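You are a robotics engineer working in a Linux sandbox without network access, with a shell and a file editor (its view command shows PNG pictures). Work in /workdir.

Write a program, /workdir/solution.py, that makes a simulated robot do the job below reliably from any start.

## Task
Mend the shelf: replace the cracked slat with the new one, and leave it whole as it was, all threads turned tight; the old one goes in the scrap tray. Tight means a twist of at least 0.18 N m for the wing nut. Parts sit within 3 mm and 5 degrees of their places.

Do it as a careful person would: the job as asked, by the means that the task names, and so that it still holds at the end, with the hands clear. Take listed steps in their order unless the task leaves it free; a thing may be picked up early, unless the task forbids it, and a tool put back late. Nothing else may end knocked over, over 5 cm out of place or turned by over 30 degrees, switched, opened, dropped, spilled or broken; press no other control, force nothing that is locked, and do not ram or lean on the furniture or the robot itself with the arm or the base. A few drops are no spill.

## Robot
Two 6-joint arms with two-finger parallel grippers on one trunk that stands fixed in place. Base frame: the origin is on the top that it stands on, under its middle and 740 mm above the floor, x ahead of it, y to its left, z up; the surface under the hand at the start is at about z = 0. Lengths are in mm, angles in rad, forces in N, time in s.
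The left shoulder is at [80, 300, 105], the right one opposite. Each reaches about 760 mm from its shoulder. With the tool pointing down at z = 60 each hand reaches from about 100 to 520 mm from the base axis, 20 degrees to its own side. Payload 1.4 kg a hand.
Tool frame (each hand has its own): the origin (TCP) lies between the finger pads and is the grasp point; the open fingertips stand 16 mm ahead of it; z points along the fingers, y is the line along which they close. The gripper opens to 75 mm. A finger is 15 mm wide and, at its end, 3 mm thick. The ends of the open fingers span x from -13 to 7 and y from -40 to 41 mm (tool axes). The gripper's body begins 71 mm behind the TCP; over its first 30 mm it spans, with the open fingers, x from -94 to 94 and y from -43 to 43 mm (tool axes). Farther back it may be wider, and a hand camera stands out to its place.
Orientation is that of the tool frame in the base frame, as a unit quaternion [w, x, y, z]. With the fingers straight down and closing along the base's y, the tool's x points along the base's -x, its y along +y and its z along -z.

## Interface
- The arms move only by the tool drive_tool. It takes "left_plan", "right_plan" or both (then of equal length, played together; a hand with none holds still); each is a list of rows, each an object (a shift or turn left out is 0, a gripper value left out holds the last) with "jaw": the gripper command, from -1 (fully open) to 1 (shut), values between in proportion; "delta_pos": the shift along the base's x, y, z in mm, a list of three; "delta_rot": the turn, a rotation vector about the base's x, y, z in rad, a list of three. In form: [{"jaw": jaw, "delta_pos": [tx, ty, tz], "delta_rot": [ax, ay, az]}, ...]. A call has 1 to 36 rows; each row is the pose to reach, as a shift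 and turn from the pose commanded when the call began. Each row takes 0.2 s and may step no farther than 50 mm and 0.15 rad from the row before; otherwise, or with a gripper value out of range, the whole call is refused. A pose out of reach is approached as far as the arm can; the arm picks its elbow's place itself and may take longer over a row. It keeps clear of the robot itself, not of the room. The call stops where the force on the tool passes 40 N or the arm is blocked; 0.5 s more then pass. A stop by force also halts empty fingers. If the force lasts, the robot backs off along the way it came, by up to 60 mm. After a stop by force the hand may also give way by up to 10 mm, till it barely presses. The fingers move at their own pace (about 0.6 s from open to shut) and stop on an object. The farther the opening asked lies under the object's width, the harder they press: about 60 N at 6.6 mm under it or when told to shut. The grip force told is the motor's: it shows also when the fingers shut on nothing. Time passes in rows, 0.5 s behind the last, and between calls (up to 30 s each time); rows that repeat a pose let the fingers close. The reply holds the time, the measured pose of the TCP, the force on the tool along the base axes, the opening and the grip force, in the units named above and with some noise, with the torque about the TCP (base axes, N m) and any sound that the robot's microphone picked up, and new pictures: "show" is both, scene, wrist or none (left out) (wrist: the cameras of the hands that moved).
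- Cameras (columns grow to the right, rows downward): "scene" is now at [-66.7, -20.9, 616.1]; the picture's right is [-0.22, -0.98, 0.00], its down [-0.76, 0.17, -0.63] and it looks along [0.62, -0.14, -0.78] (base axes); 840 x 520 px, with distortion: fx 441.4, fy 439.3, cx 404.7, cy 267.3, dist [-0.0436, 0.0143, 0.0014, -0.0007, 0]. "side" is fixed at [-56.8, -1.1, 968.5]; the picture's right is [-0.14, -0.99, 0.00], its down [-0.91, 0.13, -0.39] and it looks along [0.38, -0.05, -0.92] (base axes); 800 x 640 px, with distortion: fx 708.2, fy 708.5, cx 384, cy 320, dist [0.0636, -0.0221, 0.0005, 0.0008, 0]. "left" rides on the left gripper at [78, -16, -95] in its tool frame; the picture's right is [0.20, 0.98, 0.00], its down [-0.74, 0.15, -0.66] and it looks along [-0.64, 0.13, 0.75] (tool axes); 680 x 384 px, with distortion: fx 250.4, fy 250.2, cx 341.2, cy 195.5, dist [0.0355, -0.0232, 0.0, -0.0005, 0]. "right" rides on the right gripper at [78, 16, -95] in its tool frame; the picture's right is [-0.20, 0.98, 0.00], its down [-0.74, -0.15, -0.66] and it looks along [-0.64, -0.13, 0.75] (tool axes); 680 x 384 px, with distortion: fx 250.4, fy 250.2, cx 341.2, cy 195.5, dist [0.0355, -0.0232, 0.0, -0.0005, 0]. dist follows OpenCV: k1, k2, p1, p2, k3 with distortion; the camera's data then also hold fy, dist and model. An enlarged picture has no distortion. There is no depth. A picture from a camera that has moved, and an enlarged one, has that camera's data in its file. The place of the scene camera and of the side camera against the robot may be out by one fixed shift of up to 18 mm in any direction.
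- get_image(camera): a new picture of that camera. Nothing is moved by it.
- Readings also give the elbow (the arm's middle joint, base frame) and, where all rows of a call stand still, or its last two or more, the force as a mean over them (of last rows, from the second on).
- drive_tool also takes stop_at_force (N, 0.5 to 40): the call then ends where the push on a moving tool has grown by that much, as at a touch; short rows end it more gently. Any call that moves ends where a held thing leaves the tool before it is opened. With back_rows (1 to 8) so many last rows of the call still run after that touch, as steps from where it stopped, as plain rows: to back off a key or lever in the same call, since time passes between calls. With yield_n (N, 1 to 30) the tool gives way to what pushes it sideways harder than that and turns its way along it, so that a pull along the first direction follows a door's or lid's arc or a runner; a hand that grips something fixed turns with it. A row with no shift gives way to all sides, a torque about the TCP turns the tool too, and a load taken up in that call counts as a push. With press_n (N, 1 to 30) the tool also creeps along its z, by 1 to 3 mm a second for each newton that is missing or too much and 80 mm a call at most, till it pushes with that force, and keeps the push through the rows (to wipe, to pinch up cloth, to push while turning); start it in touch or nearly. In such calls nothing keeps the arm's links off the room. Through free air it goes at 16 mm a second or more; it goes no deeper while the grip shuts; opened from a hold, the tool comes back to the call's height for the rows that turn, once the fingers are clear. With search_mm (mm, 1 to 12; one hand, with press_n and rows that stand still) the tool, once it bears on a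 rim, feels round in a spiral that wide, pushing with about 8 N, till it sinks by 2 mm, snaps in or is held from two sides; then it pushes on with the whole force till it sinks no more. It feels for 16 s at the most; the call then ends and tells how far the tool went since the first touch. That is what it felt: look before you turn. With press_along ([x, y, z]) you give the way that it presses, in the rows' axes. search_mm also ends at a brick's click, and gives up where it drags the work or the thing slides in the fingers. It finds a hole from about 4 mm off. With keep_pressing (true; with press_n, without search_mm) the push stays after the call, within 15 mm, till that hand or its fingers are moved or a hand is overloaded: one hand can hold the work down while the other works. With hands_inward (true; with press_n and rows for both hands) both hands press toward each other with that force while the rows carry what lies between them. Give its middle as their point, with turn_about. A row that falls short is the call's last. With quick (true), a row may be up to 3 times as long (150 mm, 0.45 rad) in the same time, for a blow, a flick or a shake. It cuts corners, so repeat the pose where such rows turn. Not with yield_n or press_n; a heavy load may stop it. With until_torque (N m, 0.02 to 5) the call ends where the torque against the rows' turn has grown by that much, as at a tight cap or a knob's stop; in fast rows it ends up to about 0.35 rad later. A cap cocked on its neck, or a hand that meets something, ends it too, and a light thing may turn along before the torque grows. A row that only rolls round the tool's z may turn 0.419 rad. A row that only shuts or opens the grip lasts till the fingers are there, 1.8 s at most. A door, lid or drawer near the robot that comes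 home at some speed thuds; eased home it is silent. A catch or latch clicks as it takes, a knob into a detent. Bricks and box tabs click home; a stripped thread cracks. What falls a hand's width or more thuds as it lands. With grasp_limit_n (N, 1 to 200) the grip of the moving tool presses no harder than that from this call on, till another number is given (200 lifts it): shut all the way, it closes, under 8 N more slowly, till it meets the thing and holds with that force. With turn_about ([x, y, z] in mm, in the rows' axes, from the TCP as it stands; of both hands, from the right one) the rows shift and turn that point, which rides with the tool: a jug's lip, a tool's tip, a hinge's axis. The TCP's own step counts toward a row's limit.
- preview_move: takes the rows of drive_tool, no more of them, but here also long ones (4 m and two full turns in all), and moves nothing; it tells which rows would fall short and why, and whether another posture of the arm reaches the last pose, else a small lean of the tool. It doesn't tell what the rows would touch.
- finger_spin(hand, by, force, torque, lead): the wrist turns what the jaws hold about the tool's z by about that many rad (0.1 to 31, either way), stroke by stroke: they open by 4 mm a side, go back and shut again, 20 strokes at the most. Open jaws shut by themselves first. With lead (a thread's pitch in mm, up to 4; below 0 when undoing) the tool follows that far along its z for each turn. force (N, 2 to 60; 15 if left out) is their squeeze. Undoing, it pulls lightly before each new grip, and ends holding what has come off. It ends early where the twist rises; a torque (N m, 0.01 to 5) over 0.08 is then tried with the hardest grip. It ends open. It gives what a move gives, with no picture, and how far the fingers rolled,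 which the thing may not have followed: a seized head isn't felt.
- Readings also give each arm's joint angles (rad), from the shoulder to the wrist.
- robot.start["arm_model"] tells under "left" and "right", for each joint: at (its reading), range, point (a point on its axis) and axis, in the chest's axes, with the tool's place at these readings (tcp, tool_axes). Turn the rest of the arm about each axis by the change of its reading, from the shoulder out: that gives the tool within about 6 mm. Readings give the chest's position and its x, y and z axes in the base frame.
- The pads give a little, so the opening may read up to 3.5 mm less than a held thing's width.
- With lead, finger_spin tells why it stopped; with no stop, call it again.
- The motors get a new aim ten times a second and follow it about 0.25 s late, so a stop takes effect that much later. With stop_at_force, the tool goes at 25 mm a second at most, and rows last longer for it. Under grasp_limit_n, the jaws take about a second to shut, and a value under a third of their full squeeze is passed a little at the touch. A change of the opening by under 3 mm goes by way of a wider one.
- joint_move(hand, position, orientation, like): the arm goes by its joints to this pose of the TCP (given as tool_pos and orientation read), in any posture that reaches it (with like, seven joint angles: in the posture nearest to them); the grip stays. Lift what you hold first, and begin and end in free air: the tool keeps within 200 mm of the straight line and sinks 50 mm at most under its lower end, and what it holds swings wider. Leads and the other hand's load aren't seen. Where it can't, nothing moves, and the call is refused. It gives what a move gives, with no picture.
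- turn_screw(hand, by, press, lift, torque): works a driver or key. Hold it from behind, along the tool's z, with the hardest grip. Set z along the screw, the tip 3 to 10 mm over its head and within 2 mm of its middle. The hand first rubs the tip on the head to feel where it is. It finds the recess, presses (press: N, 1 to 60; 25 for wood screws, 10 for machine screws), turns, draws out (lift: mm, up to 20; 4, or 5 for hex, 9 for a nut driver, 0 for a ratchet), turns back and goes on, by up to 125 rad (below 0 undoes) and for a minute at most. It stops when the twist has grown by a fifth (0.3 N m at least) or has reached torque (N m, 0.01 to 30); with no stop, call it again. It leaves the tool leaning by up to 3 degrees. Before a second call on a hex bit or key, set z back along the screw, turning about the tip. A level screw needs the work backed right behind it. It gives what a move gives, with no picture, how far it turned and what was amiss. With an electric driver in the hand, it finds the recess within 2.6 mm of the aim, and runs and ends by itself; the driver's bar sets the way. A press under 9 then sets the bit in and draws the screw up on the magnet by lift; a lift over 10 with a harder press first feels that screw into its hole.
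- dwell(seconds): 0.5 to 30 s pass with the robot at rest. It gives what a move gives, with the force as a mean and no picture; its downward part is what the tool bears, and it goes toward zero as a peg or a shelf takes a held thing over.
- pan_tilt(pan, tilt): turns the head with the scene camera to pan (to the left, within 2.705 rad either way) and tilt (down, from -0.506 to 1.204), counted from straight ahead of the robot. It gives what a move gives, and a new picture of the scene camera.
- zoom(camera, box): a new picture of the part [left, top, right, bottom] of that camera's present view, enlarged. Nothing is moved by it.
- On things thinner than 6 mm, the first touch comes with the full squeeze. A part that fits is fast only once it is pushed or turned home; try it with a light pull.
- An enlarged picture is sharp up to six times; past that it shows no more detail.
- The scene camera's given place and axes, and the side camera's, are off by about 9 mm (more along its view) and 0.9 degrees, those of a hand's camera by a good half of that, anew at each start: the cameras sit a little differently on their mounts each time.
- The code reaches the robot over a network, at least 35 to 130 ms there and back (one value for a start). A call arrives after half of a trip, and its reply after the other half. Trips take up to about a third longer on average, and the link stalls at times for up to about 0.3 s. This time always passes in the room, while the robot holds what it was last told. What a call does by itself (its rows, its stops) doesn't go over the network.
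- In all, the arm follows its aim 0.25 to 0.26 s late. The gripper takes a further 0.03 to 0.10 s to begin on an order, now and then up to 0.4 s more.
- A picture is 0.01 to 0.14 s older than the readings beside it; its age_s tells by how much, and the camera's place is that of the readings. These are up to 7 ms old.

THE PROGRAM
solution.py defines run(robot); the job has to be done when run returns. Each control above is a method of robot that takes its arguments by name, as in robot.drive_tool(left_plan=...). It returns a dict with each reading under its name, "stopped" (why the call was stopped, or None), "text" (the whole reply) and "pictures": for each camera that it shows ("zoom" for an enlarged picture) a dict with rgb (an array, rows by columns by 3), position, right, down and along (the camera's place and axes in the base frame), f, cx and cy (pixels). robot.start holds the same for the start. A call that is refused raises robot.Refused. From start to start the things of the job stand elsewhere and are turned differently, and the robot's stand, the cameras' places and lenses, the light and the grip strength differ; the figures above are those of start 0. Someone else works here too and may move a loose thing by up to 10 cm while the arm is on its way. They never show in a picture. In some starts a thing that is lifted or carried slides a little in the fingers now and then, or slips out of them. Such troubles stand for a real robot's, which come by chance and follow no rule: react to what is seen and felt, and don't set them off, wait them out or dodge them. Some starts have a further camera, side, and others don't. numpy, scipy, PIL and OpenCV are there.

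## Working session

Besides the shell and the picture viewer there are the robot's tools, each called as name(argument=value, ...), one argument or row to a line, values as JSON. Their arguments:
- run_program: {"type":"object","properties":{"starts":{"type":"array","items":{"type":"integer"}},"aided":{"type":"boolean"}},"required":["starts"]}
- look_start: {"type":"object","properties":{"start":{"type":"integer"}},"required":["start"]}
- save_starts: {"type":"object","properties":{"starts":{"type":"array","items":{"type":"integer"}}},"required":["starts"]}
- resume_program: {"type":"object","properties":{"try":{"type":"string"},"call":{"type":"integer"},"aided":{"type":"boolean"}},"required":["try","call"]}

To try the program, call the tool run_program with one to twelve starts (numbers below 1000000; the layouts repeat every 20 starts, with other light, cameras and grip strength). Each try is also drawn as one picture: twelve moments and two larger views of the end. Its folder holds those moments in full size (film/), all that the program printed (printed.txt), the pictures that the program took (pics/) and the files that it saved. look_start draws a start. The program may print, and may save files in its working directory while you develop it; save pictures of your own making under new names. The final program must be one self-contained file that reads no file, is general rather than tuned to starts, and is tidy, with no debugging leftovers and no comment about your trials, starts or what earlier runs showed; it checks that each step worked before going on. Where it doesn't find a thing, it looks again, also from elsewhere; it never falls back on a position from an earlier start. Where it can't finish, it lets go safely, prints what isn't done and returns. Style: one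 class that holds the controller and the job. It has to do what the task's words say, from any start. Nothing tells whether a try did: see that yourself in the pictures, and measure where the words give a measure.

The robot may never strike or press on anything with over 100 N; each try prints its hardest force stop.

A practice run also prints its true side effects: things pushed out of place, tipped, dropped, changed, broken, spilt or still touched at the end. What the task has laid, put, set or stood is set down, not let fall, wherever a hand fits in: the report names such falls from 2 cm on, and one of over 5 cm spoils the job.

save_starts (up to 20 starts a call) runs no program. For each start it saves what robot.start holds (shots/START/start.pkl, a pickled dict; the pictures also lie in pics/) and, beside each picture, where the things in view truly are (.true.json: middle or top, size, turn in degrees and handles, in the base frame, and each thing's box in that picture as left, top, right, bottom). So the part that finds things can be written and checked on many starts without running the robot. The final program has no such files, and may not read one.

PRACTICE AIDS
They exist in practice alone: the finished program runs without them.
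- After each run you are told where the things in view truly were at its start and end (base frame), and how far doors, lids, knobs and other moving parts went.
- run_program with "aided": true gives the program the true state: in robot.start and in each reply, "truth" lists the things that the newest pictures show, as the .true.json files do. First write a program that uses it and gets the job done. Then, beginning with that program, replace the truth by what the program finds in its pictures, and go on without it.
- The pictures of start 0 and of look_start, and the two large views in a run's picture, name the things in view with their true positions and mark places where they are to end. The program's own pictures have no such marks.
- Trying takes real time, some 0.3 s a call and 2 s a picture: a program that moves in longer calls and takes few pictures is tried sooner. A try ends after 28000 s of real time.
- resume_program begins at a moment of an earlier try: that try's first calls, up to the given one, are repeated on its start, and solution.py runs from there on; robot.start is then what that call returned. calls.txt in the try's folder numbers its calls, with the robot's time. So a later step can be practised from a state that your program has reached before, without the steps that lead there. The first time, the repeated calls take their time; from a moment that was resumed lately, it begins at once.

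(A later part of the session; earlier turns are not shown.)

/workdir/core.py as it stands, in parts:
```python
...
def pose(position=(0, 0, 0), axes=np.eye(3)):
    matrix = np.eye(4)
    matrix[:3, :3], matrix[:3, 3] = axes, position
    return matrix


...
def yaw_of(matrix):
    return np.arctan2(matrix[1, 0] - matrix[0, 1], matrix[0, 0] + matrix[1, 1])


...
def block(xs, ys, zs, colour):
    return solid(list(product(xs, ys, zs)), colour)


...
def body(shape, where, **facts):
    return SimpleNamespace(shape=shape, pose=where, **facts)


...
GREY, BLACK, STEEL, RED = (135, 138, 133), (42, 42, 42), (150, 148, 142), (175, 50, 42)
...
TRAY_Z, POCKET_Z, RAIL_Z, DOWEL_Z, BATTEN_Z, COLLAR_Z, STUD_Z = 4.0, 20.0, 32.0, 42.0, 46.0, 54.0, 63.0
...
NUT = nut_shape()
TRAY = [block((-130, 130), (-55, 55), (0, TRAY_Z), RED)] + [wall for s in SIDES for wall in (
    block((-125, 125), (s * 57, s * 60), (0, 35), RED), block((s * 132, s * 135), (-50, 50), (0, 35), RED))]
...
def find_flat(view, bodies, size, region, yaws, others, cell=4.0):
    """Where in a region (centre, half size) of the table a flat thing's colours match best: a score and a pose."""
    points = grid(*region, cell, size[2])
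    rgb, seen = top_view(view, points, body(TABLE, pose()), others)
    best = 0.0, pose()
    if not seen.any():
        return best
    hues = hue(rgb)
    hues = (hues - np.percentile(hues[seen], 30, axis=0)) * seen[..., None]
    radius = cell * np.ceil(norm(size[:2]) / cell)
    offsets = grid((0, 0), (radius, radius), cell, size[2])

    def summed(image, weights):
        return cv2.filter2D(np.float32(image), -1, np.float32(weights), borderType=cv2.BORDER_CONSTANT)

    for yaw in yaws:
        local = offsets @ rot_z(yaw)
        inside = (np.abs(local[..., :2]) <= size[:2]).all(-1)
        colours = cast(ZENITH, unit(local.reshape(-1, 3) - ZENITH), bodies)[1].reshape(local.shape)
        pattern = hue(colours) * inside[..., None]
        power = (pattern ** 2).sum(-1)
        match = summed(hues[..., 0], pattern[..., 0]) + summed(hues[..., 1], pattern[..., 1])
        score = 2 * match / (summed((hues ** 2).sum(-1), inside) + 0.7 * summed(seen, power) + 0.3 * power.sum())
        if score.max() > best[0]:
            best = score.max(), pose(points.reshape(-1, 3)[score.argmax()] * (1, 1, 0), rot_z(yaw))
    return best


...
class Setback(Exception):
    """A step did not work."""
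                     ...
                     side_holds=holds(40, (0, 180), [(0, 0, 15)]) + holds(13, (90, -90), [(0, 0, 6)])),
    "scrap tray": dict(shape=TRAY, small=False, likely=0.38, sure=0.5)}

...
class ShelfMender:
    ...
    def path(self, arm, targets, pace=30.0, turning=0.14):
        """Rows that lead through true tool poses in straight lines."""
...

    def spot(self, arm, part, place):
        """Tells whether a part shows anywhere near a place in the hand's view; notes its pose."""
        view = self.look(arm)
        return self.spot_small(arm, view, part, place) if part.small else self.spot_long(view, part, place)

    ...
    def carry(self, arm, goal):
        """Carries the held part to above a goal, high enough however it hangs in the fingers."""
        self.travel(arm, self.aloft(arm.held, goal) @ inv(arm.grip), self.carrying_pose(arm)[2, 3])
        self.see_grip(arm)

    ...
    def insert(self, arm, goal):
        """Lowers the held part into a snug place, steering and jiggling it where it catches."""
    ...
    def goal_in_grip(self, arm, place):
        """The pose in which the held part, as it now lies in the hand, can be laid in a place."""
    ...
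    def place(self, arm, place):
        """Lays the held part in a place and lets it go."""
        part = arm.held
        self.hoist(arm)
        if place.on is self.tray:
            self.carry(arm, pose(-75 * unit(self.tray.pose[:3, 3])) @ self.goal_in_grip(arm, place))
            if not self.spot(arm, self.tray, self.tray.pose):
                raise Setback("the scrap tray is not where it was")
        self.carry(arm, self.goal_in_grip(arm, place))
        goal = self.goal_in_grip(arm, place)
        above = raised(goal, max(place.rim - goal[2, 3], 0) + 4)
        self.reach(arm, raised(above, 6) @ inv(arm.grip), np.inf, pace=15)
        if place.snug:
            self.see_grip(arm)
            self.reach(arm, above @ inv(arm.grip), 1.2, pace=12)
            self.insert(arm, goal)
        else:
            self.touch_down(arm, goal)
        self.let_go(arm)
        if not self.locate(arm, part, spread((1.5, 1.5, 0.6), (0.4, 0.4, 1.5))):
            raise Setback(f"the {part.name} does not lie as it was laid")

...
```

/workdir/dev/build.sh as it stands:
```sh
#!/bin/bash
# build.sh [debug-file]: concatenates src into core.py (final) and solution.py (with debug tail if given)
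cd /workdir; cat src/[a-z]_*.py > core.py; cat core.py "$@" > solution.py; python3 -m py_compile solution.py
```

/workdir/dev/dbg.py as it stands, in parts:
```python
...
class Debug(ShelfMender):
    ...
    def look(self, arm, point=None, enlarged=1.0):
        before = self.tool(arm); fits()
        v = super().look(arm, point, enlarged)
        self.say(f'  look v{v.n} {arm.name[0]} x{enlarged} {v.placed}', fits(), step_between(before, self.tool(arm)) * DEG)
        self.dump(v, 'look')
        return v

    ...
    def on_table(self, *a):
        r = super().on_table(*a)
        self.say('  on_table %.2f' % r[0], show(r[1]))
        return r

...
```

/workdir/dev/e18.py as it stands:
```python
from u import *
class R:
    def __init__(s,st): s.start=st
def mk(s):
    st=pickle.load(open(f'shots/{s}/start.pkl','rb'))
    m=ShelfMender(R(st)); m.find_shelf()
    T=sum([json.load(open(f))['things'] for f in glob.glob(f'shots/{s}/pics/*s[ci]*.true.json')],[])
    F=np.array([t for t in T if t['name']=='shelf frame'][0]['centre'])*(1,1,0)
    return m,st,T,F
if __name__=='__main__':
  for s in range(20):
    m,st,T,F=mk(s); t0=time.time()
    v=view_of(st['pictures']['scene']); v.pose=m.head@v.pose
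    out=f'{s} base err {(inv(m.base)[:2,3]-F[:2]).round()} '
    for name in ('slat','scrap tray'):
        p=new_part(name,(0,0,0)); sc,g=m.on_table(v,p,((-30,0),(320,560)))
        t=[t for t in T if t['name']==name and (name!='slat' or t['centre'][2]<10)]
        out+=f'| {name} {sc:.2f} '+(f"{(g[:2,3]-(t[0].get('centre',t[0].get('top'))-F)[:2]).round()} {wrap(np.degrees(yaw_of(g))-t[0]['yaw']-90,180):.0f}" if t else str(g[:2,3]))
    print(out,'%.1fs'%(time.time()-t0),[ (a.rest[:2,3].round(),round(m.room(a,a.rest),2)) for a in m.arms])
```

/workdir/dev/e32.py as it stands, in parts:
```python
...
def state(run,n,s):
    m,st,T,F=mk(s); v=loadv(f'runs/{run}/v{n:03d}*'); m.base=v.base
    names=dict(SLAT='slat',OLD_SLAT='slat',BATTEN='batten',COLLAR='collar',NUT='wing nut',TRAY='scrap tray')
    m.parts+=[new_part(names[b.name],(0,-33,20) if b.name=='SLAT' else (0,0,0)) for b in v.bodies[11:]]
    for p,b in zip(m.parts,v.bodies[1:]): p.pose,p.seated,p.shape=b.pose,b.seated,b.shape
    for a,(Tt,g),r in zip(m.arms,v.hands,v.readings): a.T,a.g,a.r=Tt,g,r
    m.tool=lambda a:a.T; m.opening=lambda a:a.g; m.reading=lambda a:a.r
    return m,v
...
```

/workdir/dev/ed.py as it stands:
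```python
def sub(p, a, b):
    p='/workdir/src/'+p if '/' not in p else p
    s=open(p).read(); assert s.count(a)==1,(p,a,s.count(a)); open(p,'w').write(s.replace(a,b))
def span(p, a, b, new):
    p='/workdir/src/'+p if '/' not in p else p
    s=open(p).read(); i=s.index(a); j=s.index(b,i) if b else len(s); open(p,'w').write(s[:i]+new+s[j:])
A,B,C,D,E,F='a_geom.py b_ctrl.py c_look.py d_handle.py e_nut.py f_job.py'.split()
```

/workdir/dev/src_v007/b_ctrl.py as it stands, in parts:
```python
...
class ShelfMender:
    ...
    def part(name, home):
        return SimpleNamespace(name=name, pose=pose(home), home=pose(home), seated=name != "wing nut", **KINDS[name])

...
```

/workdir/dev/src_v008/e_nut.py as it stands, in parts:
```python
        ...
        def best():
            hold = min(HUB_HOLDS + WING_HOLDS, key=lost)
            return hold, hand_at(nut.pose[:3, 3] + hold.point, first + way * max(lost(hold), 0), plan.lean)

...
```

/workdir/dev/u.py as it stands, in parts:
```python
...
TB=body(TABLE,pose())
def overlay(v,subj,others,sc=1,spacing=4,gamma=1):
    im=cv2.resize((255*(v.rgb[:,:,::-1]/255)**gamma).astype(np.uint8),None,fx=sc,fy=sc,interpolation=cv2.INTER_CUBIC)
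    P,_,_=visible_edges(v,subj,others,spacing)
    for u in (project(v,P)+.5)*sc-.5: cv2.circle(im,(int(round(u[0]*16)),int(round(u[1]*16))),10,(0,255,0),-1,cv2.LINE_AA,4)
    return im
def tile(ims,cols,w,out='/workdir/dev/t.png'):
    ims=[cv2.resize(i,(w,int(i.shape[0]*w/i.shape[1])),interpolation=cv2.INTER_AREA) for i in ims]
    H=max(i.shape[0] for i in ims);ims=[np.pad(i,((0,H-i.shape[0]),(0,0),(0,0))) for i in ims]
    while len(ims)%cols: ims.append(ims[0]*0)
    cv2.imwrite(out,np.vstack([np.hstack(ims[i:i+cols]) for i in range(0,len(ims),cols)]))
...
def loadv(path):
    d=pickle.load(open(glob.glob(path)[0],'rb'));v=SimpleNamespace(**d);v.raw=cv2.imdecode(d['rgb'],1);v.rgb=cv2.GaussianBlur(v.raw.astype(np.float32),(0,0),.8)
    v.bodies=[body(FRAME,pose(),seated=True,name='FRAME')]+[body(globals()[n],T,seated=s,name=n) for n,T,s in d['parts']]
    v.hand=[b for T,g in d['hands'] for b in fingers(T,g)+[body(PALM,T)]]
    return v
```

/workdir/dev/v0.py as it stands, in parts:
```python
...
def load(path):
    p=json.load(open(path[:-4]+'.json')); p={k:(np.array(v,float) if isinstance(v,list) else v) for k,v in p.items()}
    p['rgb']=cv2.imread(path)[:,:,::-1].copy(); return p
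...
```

View /workdir/dev/t.png

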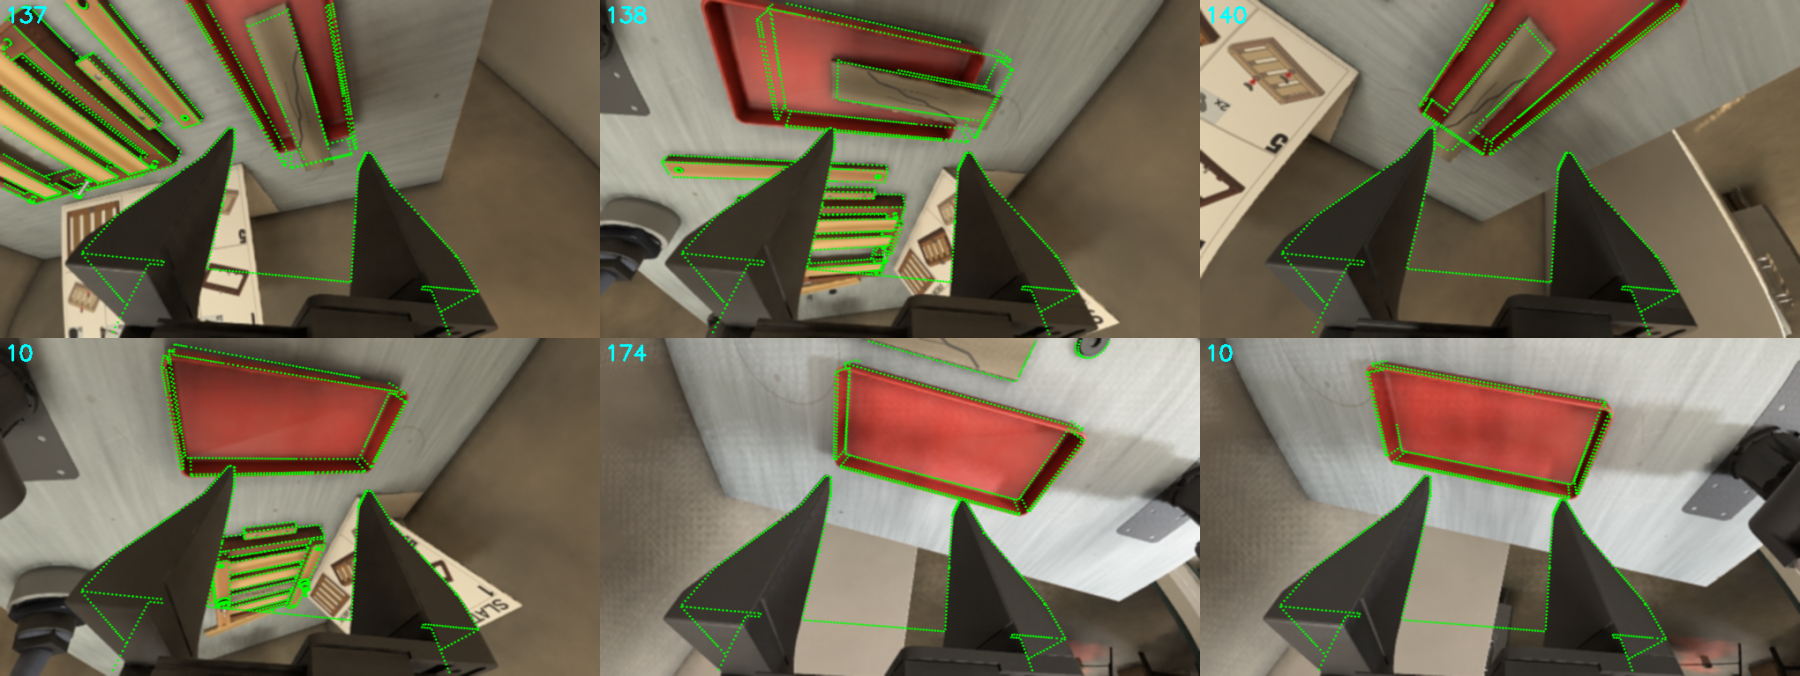

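```bash
cd /workdir && cat > dev/e33.py <<'EOF'
from u import *
import re
for s in range(20):
    T=sum([json.load(open(f))['things'] for f in glob.glob(f'shots/{s}/pics/*.true.json')],[])
    t=[t for t in T if t['name']=='scrap tray']
    if t and s<6: print(s,{k:v for k,v in t[0].items() if k!='box'})
    elif t: print(s,t[0]['size'],end=' ')
ims=[]
for run,n in (('011_start0',10),('011_start0',138)):
    v=loadv(f'runs/{run}/v{n:03d}*')
    im=overlay(v,[body(TRAY,pose((5,380,0)))],[TB],4)
    ims.append(im[0:760,400:2000])
tile(ims,1,1400)
EOF
python3 dev/e33.py; grep -h 'choose.*scrap tray' runs/009*/log.txt runs/011*/log.txt | cut -c1-150 | awk '{print $7,$8,$(NF-12),$(NF-11),$(NF-10),$(NF-9),$(NF-8),$(NF-7)}' | column -c 200
```

```text
0 {'name': 'scrap tray', 'centre': [333.0, 283.0, 18.0], 'size': [120.0, 270.0, 35.0], 'yaw': -90.0, 'tilt': 0, 'foot_top_z': [0.0, 35.0]}
1 {'name': 'scrap tray', 'centre': [333.0, 383.0, 18.0], 'size': [120.0, 270.0, 35.0], 'yaw': -90.0, 'tilt': 0, 'foot_top_z': [0.0, 35.0]}
2 {'name': 'scrap tray', 'centre': [383.0, 233.0, 18.0], 'size': [120.0, 270.0, 35.0], 'yaw': -90.0, 'tilt': 0, 'foot_top_z': [0.0, 35.0]}
3 {'name': 'scrap tray', 'centre': [383.0, 333.0, 18.0], 'size': [120.0, 270.0, 35.0], 'yaw': -90.0, 'tilt': 0, 'foot_top_z': [0.0, 35.0]}
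4 {'name': 'scrap tray', 'centre': [383.0, 533.0, 18.0], 'size': [120.0, 270.0, 35.0], 'yaw': -90.0, 'tilt': 0, 'foot_top_z': [0.0, 35.0]}
5 {'name': 'scrap tray', 'centre': [383.0, 233.0, 18.0], 'size': [120.0, 270.0, 35.0], 'yaw': -90.0, 'tilt': 0, 'foot_top_z': [0.0, 35.0]}
6 [120.0, 270.0, 35.0] 7 [120.0, 270.0, 35.0] 8 [120.0, 270.0, 35.0] 9 [120.0, 270.0, 35.0] 10 [120.0, 270.0, 35.0] 11 [120.0, 270.0, 35.0] 12 [120.0, 270.0, 35.0] 13 [120.0, 270.0, 35.0] 14 [120.0, 270.0, 35.0] 15 [120.0, 270.0, 35.0] 16 [120.0, 270.0, 35.0] 17 [120.0, 270.0, 35.0] 18 [120.0, 270.0, 35.0] 19 [120.0, 270.0, 35.0] bash: column: command not found
```

View /workdir/dev/t.png

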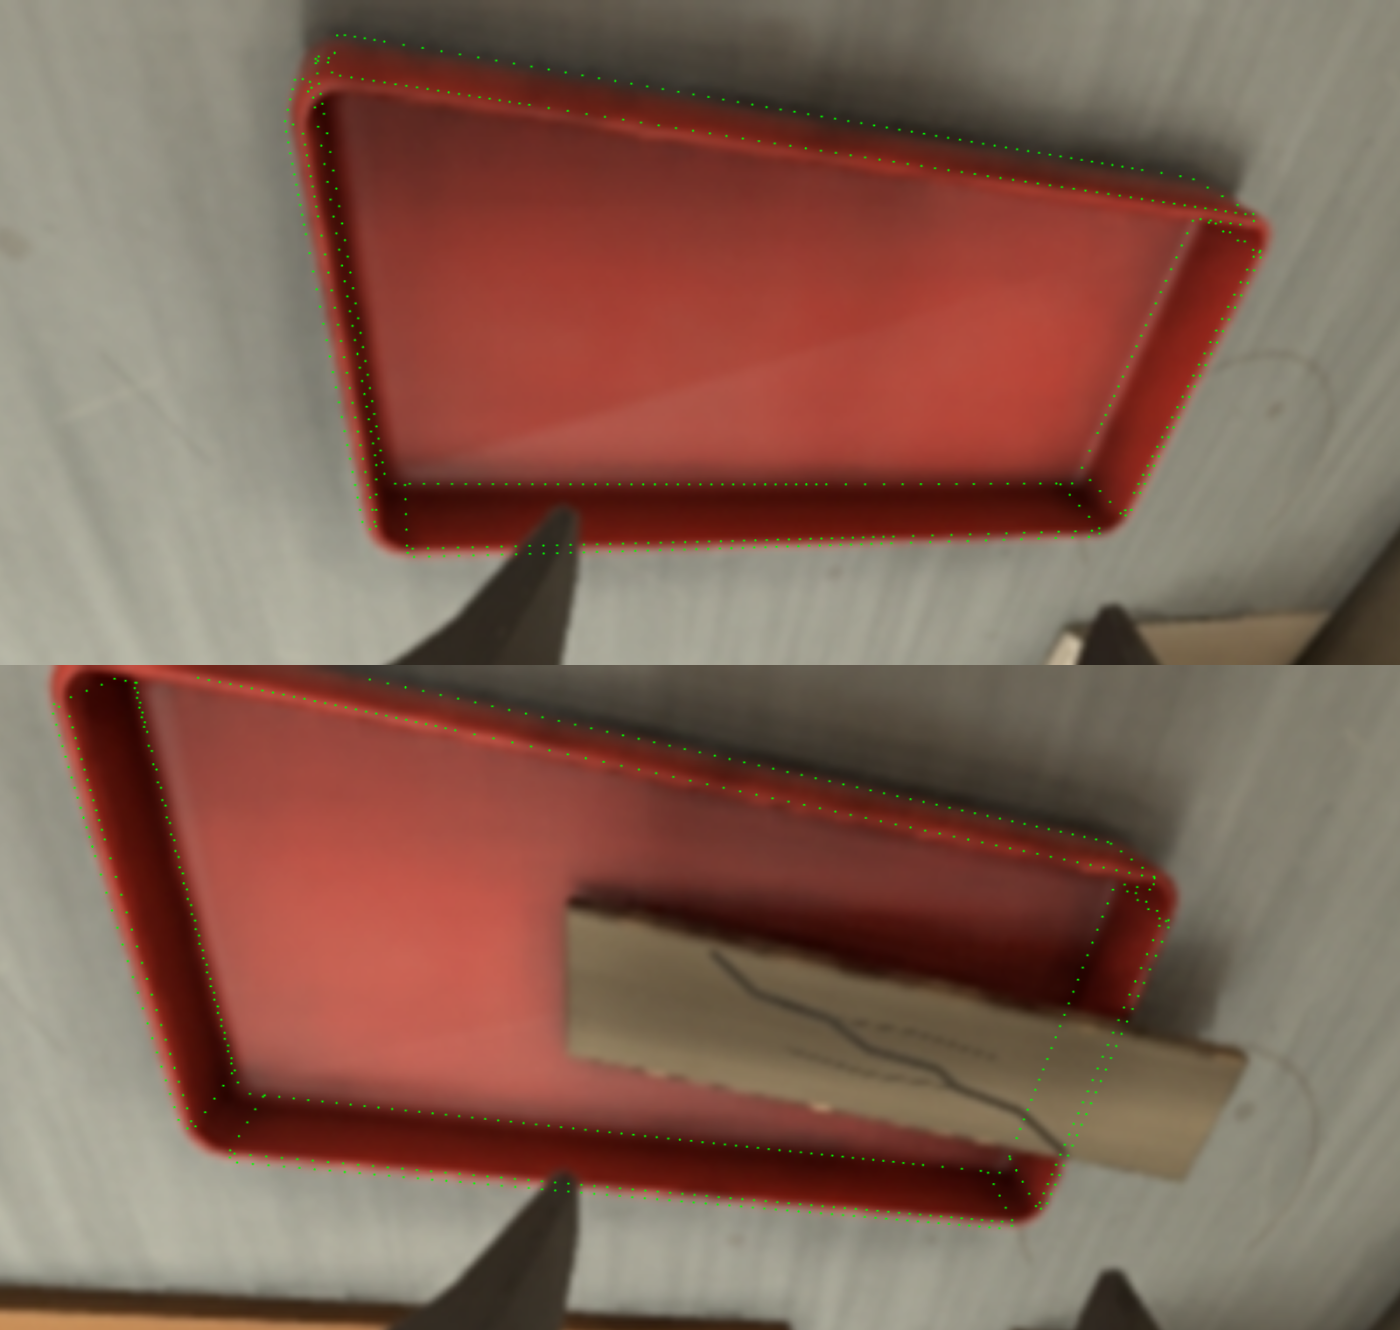

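```bash
cd /workdir && cat > dev/p14.py <<'EOF'
import sys; sys.path.insert(0,'dev')
from ed import *
sub(A,'''        if score.max() > best[0]:''','''        score += 0.015 * (norm(points[..., :2] - region[0], axis=2) < 12)
        if score.max() > best[0]:''')
sub(C,'''    def spot(self, arm, part, place):
        """Tells whether a part shows anywhere near a place in the hand's view; notes its pose."""
        view = self.look(arm)
''','''    def spot_tray(self, view, tray, place):
        """Tells whether the tray's colour shows near a place."""
        score, flat = self.on_table(view, tray, (place[:2, 3], (260, 240)))
        if score > tray.sure:
            tray.pose = flat
        return score > tray.sure

    def spot(self, arm, part, place):
        """Tells whether a part shows anywhere near a place in the hand's view; notes its pose."""
        view = self.look(arm)
        if part.shape is TRAY:
            return self.spot_tray(view, part, place)
''')
sub(B,"small=False, likely=0.38, sure=0.5)}","small=False, sure=0.58)}")
EOF
python3 dev/p14.py && dev/build.sh dev/dbg.py && cat > dev/e34.py <<'EOF'
from e32 import *
import re
for log in sorted(glob.glob('runs/011*/log.txt')+glob.glob('runs/009*/log.txt')):
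    run=log.split('/')[1]; s=int(run.split('start')[1]); out=run
    for n,k in sorted({(int(m[2]),m[1]) for m in re.finditer(r'(choose|fit) v(\d+) scrap tray',open(log).read())}):
        m,v=state(run,n,s); p=[p for p in m.parts if p.shape is TRAY][0]; p.pose=pose((5,380,0))
        sc,f=m.on_table(v,p,(p.pose[:2,3],(260,240)))
        out+=f' | {k} {sc:.2f} {f[:2,3]-(5,380)} {np.degrees(yaw_of(f)):.0f}'
    print(out)
EOF
python3 dev/e34.py
```

```text
009_start10 | choose 0.96 [0. 0.] 0 | fit 0.59 [0. 4.] -6
009_start15 | choose 0.97 [0. 4.] 0 | fit 0.54 [8. 0.] -6
009_start5 | choose 0.92 [0. 4.] -6 | fit 0.58 [-8.  4.] -6
009_start7 | choose 0.96 [-4.  8.] 0 | fit 0.57 [ 4. -8.] 0 | choose 0.97 [0. 4.] 0 | fit 0.59 [ 0. -4.] 0
011_start0 | choose 0.94 [0. 8.] 0 | fit 0.48 [ 4. -4.] 0 | choose 0.82 [0. 4.] -6 | choose 0.76 [ 4. -4.] 6 | choose 0.81 [0. 8.] 0 | fit 0.42 [-8.  0.] -6
011_start1 | choose 0.96 [4. 4.] 0 | choose 0.96 [0. 4.] 0 | choose 0.97 [0. 4.] 0 | choose 0.96 [0. 4.] 0 | fit 0.56 [8. 4.] -6
011_start11 | choose 0.95 [0. 4.] 0 | fit 0.57 [-8.  4.] -6
011_start13 | choose 0.96 [-4.  4.] 0 | fit 0.45 [-8.  0.] -6
011_start14 | choose 0.97 [-4.  8.] 0 | fit 0.53 [ 4. -8.] 0 | choose 0.97 [0. 4.] 0 | fit 0.54 [8. 0.] -6
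011_start17 | choose 0.96 [-8.  8.] 0
011_start2 | choose 0.91 [0. 4.] -6 | fit 0.60 [-4.  4.] -6
011_start3 | choose 0.96 [-4.  4.] 0
011_start4 | choose 0.97 [4. 4.] 0 | fit 0.52 [4. 4.] -6
011_start6 | choose 0.96 [0. 4.] 0 | fit 0.56 [8. 4.] -6
011_start8 | choose 0.96 [-8.  4.] 0 | fit 0.54 [0. 8.] 0
011_start9 | choose 0.85 [0. 0.] 0
```

```bash
cd /workdir && cat > dev/p15.py <<'EOF'
import sys; sys.path.insert(0,'dev')
from ed import *
sub(C,'''        """Tells whether the tray's colour shows near a place."""''','''        """Tells whether the tray's colour shows near a place; notes its pose if that is clear, or new."""''')
sub(C,"        if score > tray.sure:\n","        if score > (0.8 if norm(flat[:3, 3] - tray.pose[:3, 3]) < 18 else tray.sure):\n")
sub(B,"small=False, sure=0.58)}","small=False, sure=0.33)}")
span(D,'''        if place.on is self.tray:
            self.carry(arm, pose(-75''','''        goal = self.goal_in_grip(arm, place)
        above''','''        self.carry(arm, self.goal_in_grip(arm, place))
        if place.on is self.tray:
            if not self.spot(arm, self.tray, self.tray.pose):
                raise Setback("the scrap tray is not where it was")
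            self.carry(arm, self.goal_in_grip(arm, place))
''')
sub(A,'''TRAY = [block((-130, 130), (-55, 55), (0, TRAY_Z), RED)]''','''TRAY = [block((-132, 132), (-57, 57), (0, TRAY_Z), RED)]''')
EOF
python3 dev/p15.py && rm -r dev/src_v012 && cp -r src dev/src_v012 && dev/build.sh dev/dbg.py && python3 dev/dry.py 0.25 21 26
```

```text
== 21 21s The shelf is mended.
== 26 20s The shelf is mended.
```

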